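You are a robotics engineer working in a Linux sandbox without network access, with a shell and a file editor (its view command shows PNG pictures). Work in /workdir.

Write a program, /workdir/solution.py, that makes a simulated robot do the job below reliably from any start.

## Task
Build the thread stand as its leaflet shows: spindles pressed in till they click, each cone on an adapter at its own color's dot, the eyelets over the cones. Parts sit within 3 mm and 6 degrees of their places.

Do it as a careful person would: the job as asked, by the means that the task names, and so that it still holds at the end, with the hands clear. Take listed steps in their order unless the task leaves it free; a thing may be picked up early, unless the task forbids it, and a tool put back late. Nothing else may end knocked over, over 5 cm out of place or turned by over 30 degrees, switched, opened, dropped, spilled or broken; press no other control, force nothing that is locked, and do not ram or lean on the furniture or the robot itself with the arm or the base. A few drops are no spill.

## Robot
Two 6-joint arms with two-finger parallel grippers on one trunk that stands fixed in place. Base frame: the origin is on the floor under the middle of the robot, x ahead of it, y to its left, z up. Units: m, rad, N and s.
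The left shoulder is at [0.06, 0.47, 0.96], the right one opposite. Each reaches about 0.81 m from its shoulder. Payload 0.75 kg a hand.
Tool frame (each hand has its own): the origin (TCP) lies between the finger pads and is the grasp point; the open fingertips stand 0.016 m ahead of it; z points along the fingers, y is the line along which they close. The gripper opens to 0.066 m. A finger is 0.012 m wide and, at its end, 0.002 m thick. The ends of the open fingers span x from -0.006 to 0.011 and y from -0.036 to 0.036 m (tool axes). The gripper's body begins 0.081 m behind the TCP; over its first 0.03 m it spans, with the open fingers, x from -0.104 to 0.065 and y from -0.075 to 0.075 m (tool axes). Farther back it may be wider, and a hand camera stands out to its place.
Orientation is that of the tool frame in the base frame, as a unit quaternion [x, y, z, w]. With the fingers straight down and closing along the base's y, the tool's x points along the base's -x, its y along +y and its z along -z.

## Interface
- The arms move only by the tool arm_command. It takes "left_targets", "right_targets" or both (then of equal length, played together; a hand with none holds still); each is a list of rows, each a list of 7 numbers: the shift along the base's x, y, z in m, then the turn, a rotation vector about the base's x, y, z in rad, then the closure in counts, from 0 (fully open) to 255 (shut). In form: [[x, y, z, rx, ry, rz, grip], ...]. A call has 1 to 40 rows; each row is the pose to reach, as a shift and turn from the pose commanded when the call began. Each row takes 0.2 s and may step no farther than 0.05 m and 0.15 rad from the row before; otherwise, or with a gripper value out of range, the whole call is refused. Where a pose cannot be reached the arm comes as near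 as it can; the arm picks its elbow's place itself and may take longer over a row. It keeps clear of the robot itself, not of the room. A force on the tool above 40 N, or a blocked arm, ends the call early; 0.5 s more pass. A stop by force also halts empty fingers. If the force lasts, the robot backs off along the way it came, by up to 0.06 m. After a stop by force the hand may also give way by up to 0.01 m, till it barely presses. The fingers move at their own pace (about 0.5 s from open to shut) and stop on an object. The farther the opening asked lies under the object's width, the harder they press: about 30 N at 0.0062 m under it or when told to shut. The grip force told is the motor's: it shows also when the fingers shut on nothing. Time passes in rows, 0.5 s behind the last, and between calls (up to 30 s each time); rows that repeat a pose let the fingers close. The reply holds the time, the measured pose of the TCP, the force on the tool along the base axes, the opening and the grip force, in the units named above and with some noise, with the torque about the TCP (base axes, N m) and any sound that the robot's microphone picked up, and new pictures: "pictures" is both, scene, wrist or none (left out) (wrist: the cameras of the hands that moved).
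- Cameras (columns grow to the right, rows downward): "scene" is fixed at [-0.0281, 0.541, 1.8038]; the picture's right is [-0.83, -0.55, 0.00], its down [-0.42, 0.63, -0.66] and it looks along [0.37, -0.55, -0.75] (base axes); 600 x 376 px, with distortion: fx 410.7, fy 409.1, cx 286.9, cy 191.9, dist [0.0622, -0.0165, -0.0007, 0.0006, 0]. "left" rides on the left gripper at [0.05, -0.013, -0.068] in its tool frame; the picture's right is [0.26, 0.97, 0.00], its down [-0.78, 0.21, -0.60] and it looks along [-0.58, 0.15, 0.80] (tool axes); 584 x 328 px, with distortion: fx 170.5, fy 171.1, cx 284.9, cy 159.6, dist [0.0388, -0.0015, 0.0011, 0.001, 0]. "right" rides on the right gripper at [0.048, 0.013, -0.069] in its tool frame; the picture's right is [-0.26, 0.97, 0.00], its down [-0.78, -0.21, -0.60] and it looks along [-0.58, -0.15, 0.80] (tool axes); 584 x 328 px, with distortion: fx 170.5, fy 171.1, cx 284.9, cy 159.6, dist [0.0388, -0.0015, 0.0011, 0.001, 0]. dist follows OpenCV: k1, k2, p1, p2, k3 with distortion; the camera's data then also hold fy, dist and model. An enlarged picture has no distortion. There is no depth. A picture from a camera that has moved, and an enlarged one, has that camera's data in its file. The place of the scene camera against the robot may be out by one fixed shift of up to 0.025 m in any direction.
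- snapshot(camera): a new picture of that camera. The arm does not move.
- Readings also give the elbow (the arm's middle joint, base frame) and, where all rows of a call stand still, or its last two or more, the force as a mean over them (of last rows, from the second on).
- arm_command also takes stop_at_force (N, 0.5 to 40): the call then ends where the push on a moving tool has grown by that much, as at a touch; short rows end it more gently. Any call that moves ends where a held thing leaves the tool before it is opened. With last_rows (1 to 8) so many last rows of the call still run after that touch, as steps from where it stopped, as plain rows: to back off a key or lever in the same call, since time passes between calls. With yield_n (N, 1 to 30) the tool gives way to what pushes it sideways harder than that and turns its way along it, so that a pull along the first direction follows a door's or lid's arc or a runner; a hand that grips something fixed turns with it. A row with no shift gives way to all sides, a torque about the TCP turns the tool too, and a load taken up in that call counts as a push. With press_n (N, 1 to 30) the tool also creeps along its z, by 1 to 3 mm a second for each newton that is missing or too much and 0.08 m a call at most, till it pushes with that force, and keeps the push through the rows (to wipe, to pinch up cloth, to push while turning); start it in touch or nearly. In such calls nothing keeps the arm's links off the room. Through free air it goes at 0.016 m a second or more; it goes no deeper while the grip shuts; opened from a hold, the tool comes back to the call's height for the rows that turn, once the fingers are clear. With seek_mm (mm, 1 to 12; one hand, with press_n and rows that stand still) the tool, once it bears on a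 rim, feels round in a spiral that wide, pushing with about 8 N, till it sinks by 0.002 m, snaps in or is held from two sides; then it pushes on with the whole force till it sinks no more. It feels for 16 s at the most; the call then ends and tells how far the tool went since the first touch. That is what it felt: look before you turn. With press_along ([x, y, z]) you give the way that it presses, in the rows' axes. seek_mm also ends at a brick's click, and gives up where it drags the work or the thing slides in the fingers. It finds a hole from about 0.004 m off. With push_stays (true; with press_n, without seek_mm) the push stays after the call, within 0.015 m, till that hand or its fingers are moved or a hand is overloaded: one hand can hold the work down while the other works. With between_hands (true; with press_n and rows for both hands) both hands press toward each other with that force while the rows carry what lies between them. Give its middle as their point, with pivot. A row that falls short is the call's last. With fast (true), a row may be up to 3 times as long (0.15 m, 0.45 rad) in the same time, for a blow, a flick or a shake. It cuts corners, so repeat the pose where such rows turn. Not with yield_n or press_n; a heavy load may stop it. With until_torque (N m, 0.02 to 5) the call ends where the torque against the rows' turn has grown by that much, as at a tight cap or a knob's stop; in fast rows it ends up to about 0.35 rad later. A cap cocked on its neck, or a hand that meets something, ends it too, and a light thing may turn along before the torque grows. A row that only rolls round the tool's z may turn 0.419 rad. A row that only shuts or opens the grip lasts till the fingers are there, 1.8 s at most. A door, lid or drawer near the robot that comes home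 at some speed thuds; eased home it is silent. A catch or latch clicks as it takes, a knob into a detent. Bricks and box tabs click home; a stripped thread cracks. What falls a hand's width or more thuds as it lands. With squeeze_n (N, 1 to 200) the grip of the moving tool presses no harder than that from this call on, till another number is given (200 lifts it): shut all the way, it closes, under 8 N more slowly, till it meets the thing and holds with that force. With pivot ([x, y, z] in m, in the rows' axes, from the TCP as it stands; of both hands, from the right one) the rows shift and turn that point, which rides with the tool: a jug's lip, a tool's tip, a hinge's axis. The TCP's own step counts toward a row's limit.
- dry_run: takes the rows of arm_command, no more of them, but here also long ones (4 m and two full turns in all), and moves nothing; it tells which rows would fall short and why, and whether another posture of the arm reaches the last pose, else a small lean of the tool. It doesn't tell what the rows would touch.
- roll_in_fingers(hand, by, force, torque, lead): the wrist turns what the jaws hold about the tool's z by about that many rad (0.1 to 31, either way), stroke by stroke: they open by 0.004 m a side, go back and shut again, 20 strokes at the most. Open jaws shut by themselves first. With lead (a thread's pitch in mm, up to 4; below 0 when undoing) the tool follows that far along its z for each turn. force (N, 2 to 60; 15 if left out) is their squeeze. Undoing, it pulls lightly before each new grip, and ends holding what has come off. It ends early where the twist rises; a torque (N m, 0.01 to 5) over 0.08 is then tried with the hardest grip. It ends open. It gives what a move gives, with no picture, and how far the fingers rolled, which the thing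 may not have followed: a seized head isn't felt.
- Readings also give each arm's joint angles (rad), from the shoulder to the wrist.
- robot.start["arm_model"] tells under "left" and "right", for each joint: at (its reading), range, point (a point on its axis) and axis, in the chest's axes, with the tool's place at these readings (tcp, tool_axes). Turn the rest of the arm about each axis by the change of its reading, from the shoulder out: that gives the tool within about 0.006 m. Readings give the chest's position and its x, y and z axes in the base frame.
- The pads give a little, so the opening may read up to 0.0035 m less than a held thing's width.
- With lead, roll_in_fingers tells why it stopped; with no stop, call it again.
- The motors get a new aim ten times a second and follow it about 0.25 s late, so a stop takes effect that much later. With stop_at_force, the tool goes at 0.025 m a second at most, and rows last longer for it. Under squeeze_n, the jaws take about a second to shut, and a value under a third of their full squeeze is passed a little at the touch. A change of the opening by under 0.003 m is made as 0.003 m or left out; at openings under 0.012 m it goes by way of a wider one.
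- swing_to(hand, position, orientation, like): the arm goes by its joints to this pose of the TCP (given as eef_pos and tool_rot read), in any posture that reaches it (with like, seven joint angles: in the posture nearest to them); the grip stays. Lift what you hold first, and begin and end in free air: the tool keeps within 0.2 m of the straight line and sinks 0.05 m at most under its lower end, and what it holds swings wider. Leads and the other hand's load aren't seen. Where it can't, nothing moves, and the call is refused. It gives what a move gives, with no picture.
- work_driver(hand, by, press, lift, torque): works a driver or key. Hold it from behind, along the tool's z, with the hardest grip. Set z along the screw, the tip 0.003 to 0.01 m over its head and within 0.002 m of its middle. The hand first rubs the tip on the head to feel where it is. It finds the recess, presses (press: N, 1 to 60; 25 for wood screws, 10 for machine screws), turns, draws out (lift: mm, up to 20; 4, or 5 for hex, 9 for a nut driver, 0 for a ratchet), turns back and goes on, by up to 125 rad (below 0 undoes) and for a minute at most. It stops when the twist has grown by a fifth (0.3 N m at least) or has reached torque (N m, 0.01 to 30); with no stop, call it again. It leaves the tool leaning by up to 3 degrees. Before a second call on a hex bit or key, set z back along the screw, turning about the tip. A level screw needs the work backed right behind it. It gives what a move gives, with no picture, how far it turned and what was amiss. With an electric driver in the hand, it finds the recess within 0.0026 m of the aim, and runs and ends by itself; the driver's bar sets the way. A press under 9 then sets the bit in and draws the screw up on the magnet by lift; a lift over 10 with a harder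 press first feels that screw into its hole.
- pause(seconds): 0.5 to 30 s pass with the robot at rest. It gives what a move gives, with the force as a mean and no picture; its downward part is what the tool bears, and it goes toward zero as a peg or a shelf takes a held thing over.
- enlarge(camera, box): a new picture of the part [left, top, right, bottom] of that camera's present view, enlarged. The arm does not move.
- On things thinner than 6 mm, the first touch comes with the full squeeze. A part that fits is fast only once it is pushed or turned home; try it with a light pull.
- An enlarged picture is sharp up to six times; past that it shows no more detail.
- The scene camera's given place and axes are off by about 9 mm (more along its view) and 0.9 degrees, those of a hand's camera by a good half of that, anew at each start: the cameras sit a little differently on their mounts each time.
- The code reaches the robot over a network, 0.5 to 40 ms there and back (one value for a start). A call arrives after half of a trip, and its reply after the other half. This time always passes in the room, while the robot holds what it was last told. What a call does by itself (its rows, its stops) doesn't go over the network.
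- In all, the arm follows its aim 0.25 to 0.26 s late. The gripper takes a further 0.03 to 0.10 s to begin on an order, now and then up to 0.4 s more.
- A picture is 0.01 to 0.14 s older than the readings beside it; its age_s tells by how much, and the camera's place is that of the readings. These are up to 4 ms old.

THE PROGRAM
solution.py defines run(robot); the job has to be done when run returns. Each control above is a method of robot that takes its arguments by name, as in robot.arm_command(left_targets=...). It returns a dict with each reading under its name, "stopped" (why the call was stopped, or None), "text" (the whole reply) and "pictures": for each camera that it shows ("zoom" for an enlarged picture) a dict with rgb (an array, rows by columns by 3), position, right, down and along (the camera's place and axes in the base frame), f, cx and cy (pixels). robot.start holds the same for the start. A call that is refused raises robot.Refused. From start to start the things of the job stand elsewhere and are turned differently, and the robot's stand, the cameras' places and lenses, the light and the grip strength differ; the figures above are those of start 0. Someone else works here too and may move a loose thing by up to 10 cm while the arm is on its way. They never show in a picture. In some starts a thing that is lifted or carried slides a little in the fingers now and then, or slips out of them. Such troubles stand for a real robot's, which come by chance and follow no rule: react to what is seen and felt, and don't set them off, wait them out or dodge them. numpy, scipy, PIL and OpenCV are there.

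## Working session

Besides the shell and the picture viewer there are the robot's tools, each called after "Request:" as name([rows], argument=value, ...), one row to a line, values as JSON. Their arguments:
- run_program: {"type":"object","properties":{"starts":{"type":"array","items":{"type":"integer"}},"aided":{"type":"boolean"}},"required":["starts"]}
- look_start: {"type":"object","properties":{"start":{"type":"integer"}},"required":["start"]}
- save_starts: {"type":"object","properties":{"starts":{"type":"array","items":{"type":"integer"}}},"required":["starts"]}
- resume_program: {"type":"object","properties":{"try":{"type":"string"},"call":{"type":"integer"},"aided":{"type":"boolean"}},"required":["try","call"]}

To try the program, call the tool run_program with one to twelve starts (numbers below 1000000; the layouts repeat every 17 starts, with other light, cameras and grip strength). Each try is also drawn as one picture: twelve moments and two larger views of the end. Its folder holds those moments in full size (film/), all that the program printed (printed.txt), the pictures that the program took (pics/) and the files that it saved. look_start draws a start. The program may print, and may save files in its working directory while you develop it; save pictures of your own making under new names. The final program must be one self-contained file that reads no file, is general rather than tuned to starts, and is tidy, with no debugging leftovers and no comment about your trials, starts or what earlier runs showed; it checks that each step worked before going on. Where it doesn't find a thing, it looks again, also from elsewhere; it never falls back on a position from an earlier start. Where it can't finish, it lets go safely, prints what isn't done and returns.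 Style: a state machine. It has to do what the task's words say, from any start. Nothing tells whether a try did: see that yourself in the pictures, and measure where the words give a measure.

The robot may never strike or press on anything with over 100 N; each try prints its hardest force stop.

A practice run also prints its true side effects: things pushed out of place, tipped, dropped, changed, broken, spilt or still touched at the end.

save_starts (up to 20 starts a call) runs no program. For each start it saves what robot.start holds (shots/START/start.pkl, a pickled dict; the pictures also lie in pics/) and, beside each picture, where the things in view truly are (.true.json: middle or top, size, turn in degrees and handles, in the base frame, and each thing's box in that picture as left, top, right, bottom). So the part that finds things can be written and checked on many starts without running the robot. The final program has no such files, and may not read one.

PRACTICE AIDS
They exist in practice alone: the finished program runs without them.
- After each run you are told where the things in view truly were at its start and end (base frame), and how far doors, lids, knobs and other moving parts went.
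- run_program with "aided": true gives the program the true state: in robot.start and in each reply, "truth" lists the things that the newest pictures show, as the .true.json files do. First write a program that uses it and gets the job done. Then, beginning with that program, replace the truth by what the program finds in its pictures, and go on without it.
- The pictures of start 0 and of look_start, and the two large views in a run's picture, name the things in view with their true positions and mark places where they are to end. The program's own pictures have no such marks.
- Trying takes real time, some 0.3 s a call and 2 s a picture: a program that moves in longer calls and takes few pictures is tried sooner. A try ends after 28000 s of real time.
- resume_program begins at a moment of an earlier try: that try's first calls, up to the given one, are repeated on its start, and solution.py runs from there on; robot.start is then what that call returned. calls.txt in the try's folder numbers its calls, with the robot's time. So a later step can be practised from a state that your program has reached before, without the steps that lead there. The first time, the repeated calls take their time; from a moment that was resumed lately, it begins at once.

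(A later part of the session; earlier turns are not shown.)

```bash
cd /workdir && cat dev/geo.py dev/kin.py dev/arm.py
```

```text
import numpy as np
import cv2
from scipy.spatial.transform import Rotation

# ---------------------------------------------------------------- geometry

MM = 0.001
DEG = np.pi / 180
EX, EY, EZ = np.eye(3)


def unit(v):
    v = np.asarray(v, float)
    return v / np.maximum(np.linalg.norm(v, axis=-1, keepdims=True), 1e-12)


def rot(vector):
    return cv2.Rodrigues(np.asarray(vector, float))[0]


def rotvec(R):
    return Rotation.from_matrix(R).as_rotvec()


def pose(R=None, p=(0, 0, 0)):
    T = np.eye(4)
    if R is not None:
        T[:3, :3] = R
    T[:3, 3] = p
    return T


def shift(x=0.0, y=0.0, z=0.0):
    return pose(None, (x, y, z))


def inv(T):
    return pose(T[:3, :3].T, -T[:3, :3].T @ T[:3, 3])


def apply(T, points):
    return np.asarray(points, float) @ T[:3, :3].T + T[:3, 3]


def moved(T, d):
    """T shifted by d[:3] and turned about its own origin by d[3:], both in the outer axes."""
    return pose(rot(d[3:]) @ T[:3, :3], T[:3, 3] + d[:3])


def gap(T, S):
    """The d for which moved(S, d) is T."""
    return np.r_[T[:3, 3] - S[:3, 3], rotvec(T[:3, :3] @ S[:3, :3].T)]


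def flat(x, y, z, yaw=0.0):
    return pose(rot(EZ * yaw), (x, y, z))


def yaw_of(T):
    return np.arctan2(T[1, 0], T[0, 0])


def along(axis, p=(0, 0, 0)):
    """A pose at p whose z is the given axis."""
    z = unit(axis)
    x = unit(np.cross(EY if abs(z[1]) < 0.9 else EX, z))
    return pose(np.c_[x, np.cross(z, x), z], p)


def box_corners(low, high):
    return np.array([(x, y, z) for x in (low[0], high[0]) for y in (low[1], high[1]) for z in (low[2], high[2])])


def angle(a, b):
    return np.arccos(np.clip(unit(a) @ unit(b), -1, 1))


def wrap(a):
    return (a + np.pi) % (2 * np.pi) - np.pi
from geo import *

# ---------------------------------------------------------------- kinematics

UPPER_ARM = np.array([0.0596, 0.0, 0.3])
FOREARM = 0.3
HAND = 0.1997
SHOULDER = {"left": np.array([0.06, 0.47, 0.96]), "right": np.array([0.06, -0.47, 0.96])}
# The joints' ranges, drawn in to keep off a straight elbow and a straight wrist.
JOINT_LOW = np.array([-1.9, -1.3, 0.55, -2.9, 0.22, -2.9])
JOINT_HIGH = np.array([1.9, 1.12, 2.6, 2.9, 2.12, 2.9])


def turn(i, j, a):
    """Rotations by the angles a that take axis i toward axis j."""
    R = np.tile(np.eye(3), np.shape(a) + (1, 1))
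    R[..., i, i] = R[..., j, j] = np.cos(a)
    R[..., j, i], R[..., i, j] = np.sin(a), -np.sin(a)
    return R


def chain(side, q):
    """A point on each joint's axis, the axes and the tool's pose at the joint angles q."""
    shoulder = SHOULDER[side]
    waist = turn(0, 1, q[0])
    upper = waist @ turn(2, 0, q[1])
    fore = upper @ turn(2, 0, q[2])
    fork = fore @ turn(0, 1, q[3])
    tool = fork @ turn(2, 0, q[4]) @ turn(0, 1, q[5])
    elbow = shoulder + upper @ UPPER_ARM
    wrist = elbow + fore[:, 2] * FOREARM
    return (np.array([shoulder, shoulder, elbow, wrist, wrist, wrist]),
            np.array([EZ, waist[:, 1], waist[:, 1], fore[:, 2], fork[:, 1], tool[:, 2]]),
            pose(tool, wrist + tool[:, 2] * HAND))


def tool_at(side, q):
    return chain(side, q)[2]


def jacobian(side, q, point):
    points, axes, _ = chain(side, q)
    return np.c_[np.cross(axes, point - points), axes].T


def joints_for(side, T):
    """Elbow-up joint angles for one tool pose or an array of them; `strain` tells whether they will do."""
    x, y, z = np.moveaxis(T[..., :3, 3] - T[..., :3, 2] * HAND - SHOULDER[side], -1, 0)
    out, upper = np.hypot(x, y), np.linalg.norm(UPPER_ARM)
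    crook = np.arctan2(UPPER_ARM[0], UPPER_ARM[2])
    bend = np.arccos(np.clip((out ** 2 + z ** 2 - upper ** 2 - FOREARM ** 2) / (2 * upper * FOREARM), -1, 1))
    lift = np.arctan2(out, z) - np.arctan2(FOREARM * np.sin(bend), upper + FOREARM * np.cos(bend))
    waist = np.arctan2(y, x)
    W = turn(2, 0, -lift - bend) @ turn(0, 1, -waist) @ T[..., :3, :3]
    return np.stack([waist, lift - crook, bend + crook, np.arctan2(W[..., 1, 2], W[..., 0, 2]),
                     np.arccos(np.clip(W[..., 2, 2], -1, 1)), np.arctan2(W[..., 2, 1], -W[..., 2, 0])], -1)


def strain(q):
    """How awkward a posture is: near zero when easy, above one near a limit, infinite beyond it."""
    room = np.minimum(q - JOINT_LOW, JOINT_HIGH - q)
    cost = (1.5 * np.maximum(1 - room / 0.35, 0) ** 2).sum(-1) + 0.1 * q[..., 3] ** 2 + 0.05 * q[..., 5] ** 2
    return np.where((room > 0).all(-1), cost, np.inf)
from belief import *

# ---------------------------------------------------------------- arms

FRICTION_PLAY = np.array([8, 16, 9, 8, 6, 8]) * 1e-3
OFFSET_DOUBT = np.array([1.3, 1.1, 1.6, 2.8, 2.2, 3.3]) * DEG
OFFSET_DRIFT = np.array([0.15, 0.2, 0.25, 0.5, 0.5, 0.5]) * DEG
COUNTS_PER_M = 3876


class Arm(Frame):
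    """The true tool frame of one arm: its readings, corrected by learnt joint offsets."""

    def __init__(self, belief, robot, side):
        self.robot, self.side, self.offset = robot, side, np.zeros(6)
        self.read(robot.start)
        reach = jacobian(side, self.joints, self.reading[:3, 3])[:3] / (9 * MM)
        super().__init__(belief, np.eye(4), np.linalg.inv(np.diag(OFFSET_DOUBT ** -2) + reach.T @ reach))
        self.aim, self.sag, self.heading = self.joints, np.zeros(6), np.zeros(6)
        self.closure, self.load, self.grip = 0, None, None
        self.camera = Camera(belief, robot, side, self)

    def read(self, reply):
        self.reply, key = reply, self.side + "_"
        self.reading = pose(Rotation.from_quat(reply[key + "tool_rot"]).as_matrix(), reply[key + "eef_pos"])
        self.width, self.force = reply[key + "grip_width"], np.array(reply[key + "force"])

    def nudge(self, d):
        self.offset = self.offset + d

    @property
    def joints(self):
        return joints_for(self.side, self.reading)

    @property
    def posture(self):
        return self.joints + self.offset

    @property
    def pose(self):
        return tool_at(self.side, self.posture)

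    def slope(self, point):
        J = np.zeros((6, len(self.belief.cov)))
        J[:, self.index] = jacobian(self.side, self.posture, point)
        return J

    def body(self, q=None):
        """The (shape, pose) pairs of hand and arm, as they are or at a posture."""
        points, _, tool = chain(self.side, self.posture if q is None else q)
        links = [(LINK, along(points[k + 1] - points[k], points[k])) for k in (1, 2)]
        return [(fingers(self.width), tool), (PALM[self.side], tool)] + links

    def command(self, rows, **options):
        before = self.joints
        rows = [[*map(float, row), self.closure] for row in rows]
        self.read(self.robot.arm_command(**{self.side + "_targets": rows}, pictures="none", **options))
        self.loosen(np.diag(OFFSET_DRIFT ** 2) * (np.abs(self.joints - before).sum() + 0.02) / 2)
        if self.reply["stopped"]:
            self.aim, self.heading = self.joints, np.zeros(6)
        return not self.reply["stopped"]

    def follow(self, postures, free=True, **options):
        """Go through closely spaced true postures, leading each joint by its sag and its friction."""
        aims, last = [], self.posture
        for q in postures:
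            self.heading = np.where(np.abs(q - last) > 0.0008, np.sign(q - last), self.heading)
            last = np.where(np.abs(q - last) > 0.0008, q, last)
            aims.append(q - self.offset + self.sag + self.heading * FRICTION_PLAY / 2)
        aims = spaced(self.side, [self.aim] + aims, 0.045, 0.14)
        for k in range(0, len(aims), 20):
            start, self.aim = tool_at(self.side, self.aim), aims[k:k + 20][-1]
            if not self.command([gap(tool_at(self.side, q), start) for q in aims[k:k + 20]], **options):
                return False
        if free:
            self.sag = (self.aim - self.joints - self.heading * FRICTION_PLAY / 2).clip(-0.1, 0.1)
        return True

    def glide(self, T, step=0.012, **options):
        """Take the true tool to T in a straight line."""
        return self.follow(line_of_postures(self.side, self.pose, T, step), **options)

    def travel(self, way):
        return self.follow(spaced(self.side, way, 0.03, 0.1))

    def open_to(self, width):
        self.closure = int(np.clip((OPEN - width) * COUNTS_PER_M, 0, 255))
        self.command(np.zeros((2, 6)))


def spaced(side, postures, shift_step, turn_step):
    """The postures after the first, with as many between them as keep the tool's steps within bounds."""
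    out = []
    for a, b in zip(postures, postures[1:]):
        for n in range(1, 200):
            qs = np.linspace(a, b, n + 1)
            tools = [tool_at(side, q) for q in qs]
            steps = np.array([gap(T, S) for T, S in zip(tools[1:], tools)]).reshape(-1, 2, 3)
            if (np.linalg.norm(steps, axis=2) < (shift_step, turn_step)).all():
                break
        out += list(qs[1:])
    return out


def line_of_postures(side, start, end, step):
    d = gap(end, start)
    n = int(max(np.linalg.norm(d[:3]), np.linalg.norm(d[3:]) * 0.2) / step) + 1
    return joints_for(side, np.array([moved(start, d * k / n) for k in range(1, n + 1)]))
```

```bash
cd /workdir && cat dev/shapes.py dev/kinds.py dev/belief.py
```

```text
from geo import *
from functools import cached_property, lru_cache
from scipy.spatial import ConvexHull

# ---------------------------------------------------------------- shapes


class Shape:
    """A rigid thing as convex solids, sharp edges and round walls. Built in mm, kept in m."""

    def __init__(self, step=1.5, grain=5.0):
        self.step, self.grain = step, grain
        self.solids, self.corners, self.walls, self.painted = [], [], [], slice(None)
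        self.points, self.tangents, self.weights = np.zeros((0, 3)), np.zeros((0, 3)), np.zeros(0)

    def solid(self, corners):
        corners = np.asarray(corners, float) * MM
        self.solids.append(np.unique(ConvexHull(corners).equations.round(7), axis=0))
        self.corners.append(corners)
        return self

    def frustum(self, r0, z0, r1, z1, at=(0, 0), wall=True):
        a = np.linspace(0, 2 * np.pi, 20, endpoint=False)
        ring = np.c_[np.cos(a), np.sin(a)]
        self.solid(np.r_[np.c_[ring * r0 + at, z0 + 0 * a], np.c_[ring * r1 + at, z1 + 0 * a]])
        if wall:
            self.walls.append(np.r_[r0, z0, r1, z1, at] * MM)
        return self

    def box(self, lx, ly, z0, z1, at=(0, 0), corner=0.0):
        x, y, k = lx / 2, ly / 2, corner * 0.6
        return self.solid([(at[0] + sx * (x - dx), at[1] + sy * (y - dy), z) for sx in (-1, 1) for sy in (-1, 1)
                           for dx, dy in {(k, 0), (0, k)} for z in (z0, z1)])

    def edge(self, points, tangents, weight):
        self.points = np.r_[self.points, points * MM]
        self.tangents = np.r_[self.tangents, unit(tangents)]
        self.weights = np.r_[self.weights, np.full(len(points), weight)]
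        return self

    def line(self, a, b, weight=1.0, count=None):
        a, b = np.asarray(a, float), np.asarray(b, float)
        n = count or max(2, int(np.linalg.norm(b - a) / self.step))
        t = np.linspace(0, 1, n + 2)[1:-1, None]
        return self.edge(a + t * (b - a), np.tile(b - a, (n, 1)), weight)

    def circle(self, r, z, at=(0, 0), weight=1.0, count=None):
        a = np.linspace(0, 2 * np.pi, count or max(16, int(2 * np.pi * r / self.step)), endpoint=False)
        c, s = np.cos(a), np.sin(a)
        return self.edge(np.c_[at[0] + r * c, at[1] + r * s, z + 0 * a], np.c_[-s, c, 0 * a], weight)

    def outline(self, lx, ly, z, at=(0, 0), corner=0.0, weight=1.0, count=None):
        x, y = lx / 2, ly / 2
        for s in (-1, 1):
            self.line((at[0] - x + corner, at[1] + s * y, z), (at[0] + x - corner, at[1] + s * y, z), weight, count)
            self.line((at[0] + s * x, at[1] - y + corner, z), (at[0] + s * x, at[1] + y - corner, z), weight, count)
        return self

    def uprights(self, lx, ly, z0, z1, at=(0, 0), weight=1.0):
        for sx in (-1, 1):
            for sy in (-1, 1):
                x, y = at[0] + sx * lx / 2, at[1] + sy * ly / 2
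                self.line((x, y, z0), (x, y, z1), weight)
        return self

    @cached_property
    def vertices(self):
        return np.concatenate(self.corners)

    @cached_property
    def bounds(self):
        return self.vertices.min(0), self.vertices.max(0)

    @cached_property
    def ball(self):
        """Middle and radius of a ball round the whole shape."""
        middle = np.mean(self.bounds, axis=0)
        return middle, np.linalg.norm(self.vertices - middle, axis=1).max()

    @cached_property
    def cloud(self):
        """Points spread over the surface, about one grain apart."""
        points = [self.vertices]
        for corners in self.corners:
            for a, b, c in corners[ConvexHull(corners).simplices]:
                n = int(2 * max(np.linalg.norm(v) for v in (b - a, c - a, c - b)) / (self.grain * MM)) + 1
                u, v = np.mgrid[:n + 1, :n + 1].reshape(2, -1, 1) / n
                points.append((a + u * (b - a) + v * (c - a))[(u + v)[:, 0] < 1.001])
        points = np.concatenate(points)
        return points[np.unique(np.round(points / (self.grain * MM)), axis=0, return_index=True)[1]]

    @cached_property
    def core(self):
        """Some points well inside the shape, where a picture must show its colour."""
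        rng = np.random.default_rng(0)
        areas = np.array([ConvexHull(corners).area for corners in self.corners[self.painted]])
        points = []
        for corners, n in zip(self.corners[self.painted], np.round(72 * areas / areas.sum()).astype(int)):
            a, b = rng.choice(corners, (2, n))
            inset = min(0.2, 0.012 / self.ball[1])
            points.append((1 - inset) * (a + rng.random((n, 1)) ** 2 * (b - a)) + inset * corners.mean(0))
        return np.concatenate(points)

    def distance(self, points):
        """How far the points lie outside the shape (never overstated); negative inside."""
        return np.min([(points @ planes[:, :3].T + planes[:, 3]).max(-1) for planes in self.solids], axis=0)

    def hides(self, eye, points, slack=-0.15 * MM):
        """Which of the points lie behind one of the solids (grown by slack), seen from the eye."""
        hidden = np.zeros(len(points), bool)
        rays = points - eye
        for planes in self.solids:
            outside = planes[:, :3] @ eye + planes[:, 3] - slack
            rate = rays @ planes[:, :3].T
            t = -outside / np.where(np.abs(rate) < 1e-12, 1e-12, rate)
            hidden |= np.where(rate < 0, t, 0).max(1) < np.where(rate >= 0, t, 1).min(1)
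        return hidden

    def contour(self, eye):
        """Points, tangents and weights of the edges that show from the eye."""
        points, tangents, weights = [self.points], [self.tangents], [self.weights]
        for r0, z0, r1, z1, x, y in self.walls:
            ex, ey = eye[0] - x, eye[1] - y
            c = (r0 + (r1 - r0) / (z1 - z0) * (eye[2] - z0)) / max(np.hypot(ex, ey), 1e-9)
            if abs(c) >= 1:
                continue
            n = max(2, int(abs(z1 - z0) / MM / self.step))
            t = np.linspace(0, 1, n + 2)[1:-1, None]
            for a in np.arctan2(ey, ex) + np.array([-1, 1]) * np.arccos(c):
                low = np.array([x + r0 * np.cos(a), y + r0 * np.sin(a), z0])
                high = np.array([x + r1 * np.cos(a), y + r1 * np.sin(a), z1])
                points.append(low + t * (high - low))
                tangents.append(np.tile(unit(high - low), (n, 1)))
                weights.append(np.ones(n))
        points, tangents, weights = map(np.concatenate, (points, tangents, weights))
        shown = ~self.hides(eye, points)
        return points[shown], tangents[shown], weights[shown]


TABLE = 0.909
PLATE_TOP = 0.018
HOLES = [np.array([-0.0139, y, PLATE_TOP]) for y in (0.099, 0.033, -0.033, -0.099)]
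DOTS = [np.array([-0.0427, hole[1], 0.0185]) for hole in HOLES]
SOCKET_MOUTH = np.array([0.0342, 0.0, 0.038])
RACK_TOP = 0.028
RACK_HOLES = [np.array([0.0, y, RACK_TOP]) for y in (0.111, 0.053, -0.005, -0.063)]
RACK_SLOT = np.array([0.0, -0.118, 0.006])
PEG, FLANGE, SPINDLE_TOP = 0.011, 0.004, 0.064
ADAPTER_TOP, CONE_TOP = 0.026, 0.082
MAST_SHOULDER, MAST_TOP = 0.140, 0.158
FINGERTIP = np.array([0.0035, 0.0, 0.016])
OPEN = 0.066


def base_shape():
    s = Shape(5.0, 8.0).box(100, 264, 4, 18, corner=8).box(21.5, 38, 18, 38, (34.2, 0), 3)
    s.outline(100, 264, 18, corner=9).outline(100, 264, 4, corner=9, weight=0.4)
    for hole, dot in zip(HOLES, DOTS):
        s.circle(4.2, 18, hole[:2] / MM, count=20).circle(4.95, 18.5, dot[:2] / MM, count=20)
    return s.outline(21.5, 38, 38, (34.2, 0), 3, 0.6, 8).outline(8.8, 24.9, 38, (34.2, 0), count=8)


def rack_shape():
    s = Shape(5.0, 5.0).box(48, 290, 0, 28, corner=4)
    s.outline(48, 290, 28, corner=5).outline(48, 290, 0, corner=5, weight=0.4)
    for hole in RACK_HOLES:
        s.circle(4.6, 28, hole[:2] / MM, count=20)
    return s


def spindle_shape():
    s = Shape(1.5, 3.0).frustum(4, -10, 4, 0).frustum(3, -11, 4, -10, wall=False).frustum(18, 0, 18, 4)
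    s.frustum(5.5, 4, 5.5, 61).frustum(5.5, 61, 3.6, 64)
    return s.circle(3, -11, weight=0.4).circle(18, 0).circle(18, 4).circle(3.6, 64, weight=0.6)


def adapter_shape():
    s = Shape(1.5, 3.0).frustum(12.6, 0, 10.4, 26).circle(12.6, 0).circle(10.4, 26)
    return s.circle(5.9, 26).circle(5.9, 0)


def cone_shape():
    s = Shape(2.5, 4.0).frustum(23, 0, 23, 3).frustum(22, 3, 16.1, 70).frustum(16.1, 70, 15, 72, wall=False)
    s.painted = slice(1, 2)
    s.frustum(10.5, 72, 9.6, 82).circle(23, 0).circle(16.1, 70, weight=0.4)
    return s.circle(10.5, 72, weight=0.6).circle(9.6, 82).circle(6.35, 82).circle(13.3, 0)


def mast_shape():
    s = Shape(3.0, 4.0).box(8, 24, 0, 140).box(8, 14, 140, 156.5).box(5, 11, 156.5, 158)
    s.uprights(8, 24, 2, 140).outline(8, 24, 140, count=6).uprights(8, 14, 140, 156.5)
    return s.outline(5, 11, 158, weight=0.6, count=4).outline(5, 21, 0, count=6)


def bar_shape():
    s = Shape(3.0, 4.0).box(20, 32, 0, 16, corner=2).box(10, 208, 0, 6)
    for z in (0, 16):
        s.outline(19.8, 31.8, z, corner=2, count=8).outline(8.6, 14.8, z, count=6)
    s.outline(9.9, 208, 6.3).outline(9.9, 208, 0.2, weight=0.5)
    for hole in HOLES:
        at = (-48.1, hole[1] / MM)
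        s.frustum(6, 2, 6, 4.3, at, wall=False).box(38, 2.6, 2, 4.3, (-24, at[1]))
        s.circle(6, 4.3, at).circle(2.9, 4.3, at, count=10)
        for d in (-1.35, 1.35):
            s.line((-41, at[1] + d, 3.3), (-8, at[1] + d, 3.3), 0.6)
    return s


def turned_shape(step, *profile):
    """A round thing from its (radius, height) pairs."""
    s = Shape(step, 2 * step)
    for low, high in zip(profile, profile[1:]):
        s.frustum(*low, *high)
    return s.circle(*profile[0]).circle(*profile[-1])


def leaflet_shape():
    s = Shape(8.0, 20.0).solid([(x, y, z) for x, z in ((-93, 0), (96, 0), (42, 265)) for y in (-210, 210)])
    for x, z in ((-93, 0), (42, 265)):
        s.line((x, -210, z), (x, 210, z))
    return s.line((-93, -210, 0), (42, -210, 265)).line((-93, 210, 0), (42, 210, 265))


@lru_cache(maxsize=None)
def finger_shape(tenths):
    """Both fingers in the tool's frame, with the tips so many tenths of a mm apart."""
    s = Shape(1.5, 4.0)
    for side in (-1, 1):
        def corner(near, outer, back):
            return (3.5 + (5 + 0.2 * back if near else -5 - 0.355 * back),
                    side * (tenths / 20 + (1.8 + 0.45 * back if outer else 0.1 * back)), 16 - back)
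        root = [(x, side * (tenths / 20 + y), z) for x, z in ((-27, -56), (26, -56), (-17, -81), (17, -81))
                for y in (7, 29)]
        s.solid([corner(near, outer, back) for near in (0, 1) for outer in (0, 1) for back in (0, 52)])
        s.solid([corner(near, outer, 52) for near in (0, 1) for outer in (0, 1)] + root)
        for near, outer, weight in ((0, 0, 1), (0, 1, 1), (1, 1, 1), (1, 0, 0.5)):
            s.line(corner(near, outer, 0), corner(near, outer, 30), weight)
        s.line(corner(0, 0, 0), corner(1, 0, 0), 2.0, 8)
    return s


def fingers(width):
    return finger_shape(int(round(width / MM * 10)))


def palm_shape(side):
    """The rest of the hand: rail, hand camera, motor, the large camera on its stalk, and the wrist."""
    s = Shape(grain=8.0).box(44, 154, -113, -81).box(50, 24, -94, -68, (43, 13 if side == "right" else -13))
    s.box(70, 40, -150, -108, (-12, 0)).box(40, 20, -140, -118, (-58, 0)).box(60, 60, -225, -150)
    return s.solid([(x, y, z) for x, z in ((-104, -97), (-118, -122), (-78, -143), (-62, -118)) for y in (-27, 27)])


BASE, RACK, SPINDLE, ADAPTER = base_shape(), rack_shape(), spindle_shape(), adapter_shape()
CONE, MAST, BAR = cone_shape(), mast_shape(), bar_shape()
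LEAFLET, VASE = leaflet_shape(), turned_shape(5.0, (36, 0), (55, 65), (47, 110), (25, 155), (35, 201))
DISH, SPOOL = turned_shape(5.0, (32, 0), (58, 18), (70, 42)), turned_shape(2.0, (14, 0), (14, 42))
THIMBLE = turned_shape(1.5, (10, 0), (8, 18), (5, 22))
LINK = Shape(grain=15.0).frustum(45, -40, 45, 320)
PALM = {side: palm_shape(side) for side in ("left", "right")}
from belief import *
from dataclasses import dataclass

# ---------------------------------------------------------------- the things on the table


def upright(T):
    return T[2, 2] > np.cos(5 * DEG)


@dataclass(frozen=True, eq=False)
class Kind:
    """A sort of thing: how it looks, how many there are, and at what tilts (degrees) it may rest."""
    name: str
    shape: Shape
    paint: str
    count: int = 1
    tilts: tuple = (0,)
    symmetry: int = 24
    least_share: float = 0.45
    least_cover: float = 0.45
    most_spill: float = 0.25
    most_yaw: float = np.pi
    roughness: float = 0.15 * MM

    @property
    def round(self):
        return self.symmetry > 2

    @property
    def twins(self):
        """The turns that leave it as it is."""
        return np.array([flat(0, 0, 0, 2 * np.pi * k / self.symmetry) for k in range(self.symmetry)])

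    @property
    def model_doubt(self):
        return spread(self.roughness, 9 * self.roughness)

    def matches(self, found):
        return found.share > self.least_share and found.cover > self.least_cover and found.support > 8

    def tracks(self, found):
        """A thing that was expected just there may be in deep shade."""
        return found.share > self.least_share and found.share ** 2 * found.cover > 0.08 and found.support > 8

    def resting(self, tilt):
        """Its pose when it rests on the table at that tilt, at the room's origin."""
        R = rot(EY * tilt * DEG)
        lowest = (self.shape.vertices @ R[2]).min() if tilt else 0.0
        return pose(R, (0, 0, TABLE - lowest))

    def settled(self, T, level):
        """The pose nearest to T in which it rests on that level."""
        if upright(T):
            return flat(T[0, 3], T[1, 3], level, yaw_of(T))
        return shift(z=level - apply(T, self.shape.vertices)[:, 2].min()) @ T

    def doubt(self, T, sideways):
        """Covariance of its pose where it has been sighted, resting on whatever it rests on."""
        if upright(T):
            return spread((sideways, sideways, 0.3 * MM), (0.1 * DEG, 0.1 * DEG, 0 if self.round else 4 * DEG))
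        corners = self.shape.vertices @ T[:3, :3].T
        across = unit(np.cross(EZ, T[:3, 2]) + 1e-9 * EY)
        return spread((sideways, sideways, 1.2 * MM), (0, 5 * DEG, 5 * DEG),
                      np.c_[np.cross(across, EZ), across, EZ], corners[corners[:, 2].argmin()])


class Thing(Frame):
    def __init__(self, belief, kind, T, cov, parent=None):
        super().__init__(belief, T, cov, parent)
        self.kind, self.quality = kind, 0.0

    @property
    def solid(self):
        return self.kind.shape, self.pose

    @property
    def middle(self):
        return apply(self.pose, self.kind.shape.ball[0])

    @property
    def corners(self):
        return apply(self.pose, self.kind.shape.vertices)


COLOURS = ("red", "yellow", "green", "blue")
KINDS = {kind.name: kind for kind in (
    Kind("base", BASE, "beige", symmetry=1, most_spill=0.35),
    Kind("rack", RACK, "wood", symmetry=1, least_share=0.3),
    Kind("leaflet", LEAFLET, "white", symmetry=1, least_share=0.3, most_spill=1, most_yaw=0.5, roughness=4 * MM),
    Kind("vase", VASE, "mint", least_share=0.3, roughness=4 * MM),
    Kind("dish", DISH, "white", least_share=0.35, roughness=2 * MM),
    *(Kind(colour + " cone", CONE, colour, tilts=(0, 96), least_share=0.4) for colour in COLOURS),
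    Kind("spool", SPOOL, "red tan", roughness=MM),
    Kind("bar", BAR, "grey", tilts=(0, 164), symmetry=1, least_share=0.4),
    Kind("spindle", SPINDLE, "white", 4, (102, 70, 37, 55, 86, 116)),
    Kind("adapter", ADAPTER, "grey", 4, (0, 95, 180)),
    Kind("mast", MAST, "steel", tilts=(90,), symmetry=2, least_share=0.35),
    Kind("thimble", THIMBLE, "steel", least_share=0.3, least_cover=0.35, roughness=MM))}
from vis import *
from kin import *

# ---------------------------------------------------------------- what is where, and how surely


class Belief:
    """One Kalman filter over the arms' joint offsets, the cameras' mounts and the poses of all things."""

    def __init__(self):
        self.frames, self.cov = [], np.zeros((0, 0))

    def add(self, frame):
        self.frames.append(frame)
        self.cov = np.pad(self.cov, (0, 6))
        return slice(len(self.cov) - 6, len(self.cov))

    def relation(self, thing, viewer):
        """How a thing's pose against the viewer depends on the error terms, and its covariance."""
        point = thing.pose[:3, 3]
        H = thing.slope(point) - viewer.slope(point)
        return H, H @ self.cov @ H.T

    def learn(self, H, info, pull, noise):
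        """Take in a measurement of H @ errors plus noise, given as its information matrix and vector."""
        gain = self.cov @ H.T @ np.linalg.inv(np.eye(6) + info @ (H @ self.cov @ H.T + noise))
        step = gain @ pull
        self.cov = self.cov - gain @ info @ H @ self.cov
        self.cov = (self.cov + self.cov.T) / 2
        for frame in self.frames:
            frame.nudge(step[frame.index])


class Frame:
    """A pose that is estimated, in the room or riding on a parent frame."""

    def __init__(self, belief, T, cov, parent=None):
        self.belief, self.index = belief, belief.add(self)
        self.put(T, cov, parent)

    def put(self, T, cov, parent=None):
        """Forget what was known; T and cov are in the parent's axes."""
        self.local, self.parent = T, parent
        self.belief.cov[self.index] = 0
        self.belief.cov[:, self.index] = 0
        self.loosen(cov)

    def loosen(self, cov):
        self.belief.cov[self.index, self.index] += cov

    def nudge(self, d):
        self.local = moved(self.local, d)

    @property
    def pose(self):
        return self.parent.pose @ self.local if self.parent else self.local

    def slope(self, point):
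        """The shift and turn at a point riding on this frame, for each error term."""
        J = self.parent.slope(point) if self.parent else np.zeros((6, len(self.belief.cov)))
        axes = self.parent.pose[:3, :3] if self.parent else np.eye(3)
        J[:, self.index] = leverage_at(point - self.pose[:3, 3], axes)
        return J


class Camera(Frame):
    """A camera whose true mount is learnt from what it sees."""

    def __init__(self, belief, robot, name, arm=None):
        self.robot, self.name, self.arm, self.casts = robot, name, arm, []
        self.view = Picture(robot.start["pictures"][name])
        if arm:
            self.told_mount = inv(arm.reading) @ self.view.pose
            super().__init__(belief, self.told_mount, spread(5 * MM, 0.6 * DEG), arm)
        else:
            super().__init__(belief, self.view.pose, spread(14 * MM, 0.8 * DEG))

    def pixels(self, points):
        self.view.pose = self.pose
        return self.view.project(points)

    def level_doubt(self, point):
        """Covariance of the table's height and slant at a point, as this camera sees it."""
        J = self.slope(point) * np.c_[[0, 0, 1, 1, 1, 0]]
        return J @ self.belief.cov @ J.T

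    def shoot(self, points=None):
        """The data of a new picture: the whole view, or enlarged to what it takes to show the points."""
        size = np.array([self.view.width, self.view.height])
        part = 1.0
        if points is not None:
            pixels = self.pixels(points).clip(0, size)
            part = max((np.ptp(pixels, axis=0) / size).max() * 1.05, 1 / 6)
        if part > 0.8:
            return self.robot.snapshot(camera=self.name)["pictures"][self.name]
        corner = ((pixels.min(0) + pixels.max(0) - part * size) / 2).clip(0, size * (1 - part))
        box = [int(v) for v in np.r_[corner, corner + part * size]]
        return self.robot.enlarge(camera=self.name, box=box)["pictures"]["zoom"]

    def develop(self, data):
        """The picture, with the camera's estimated pose and its colour cast."""
        picture = Picture(data)
        if self.arm:
            self.arm.reading = picture.pose @ inv(self.told_mount)
        picture.pose = self.pose
        table = picture.table_tone()
        if table is not None:
            self.casts.append(table)
        if self.casts:
            picture.cast[:2] = np.median(self.casts, axis=0)[:2]
        picture.cast[2] = picture.cast[2] if table is None else table[2]
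        return picture

    def take(self, points=None):
        return self.develop(self.shoot(points))

    def measure(self, picture, thing, blockers, seen=None):
        """Fit the thing to a picture just taken and, if it is really there, learn from that."""
        picture.pose, T, kind = self.pose, thing.pose, thing.kind
        H, doubt = self.belief.relation(thing, self)
        doubt = 1.5 * doubt + kind.model_doubt
        found = (fit(picture, kind.shape, kind.paint, T, doubt, blockers) if seen is None
                 else refine(picture, kind.shape, kind.paint, seen, T, doubt, blockers))
        step = gap(found.pose, T)
        pull = np.linalg.solve(doubt, step)
        if not kind.tracks(found) or step @ pull > 25:
            return None
        self.belief.learn(H, found.info, pull + found.info @ step, kind.model_doubt)
        picture.pose = self.pose
        return found
```

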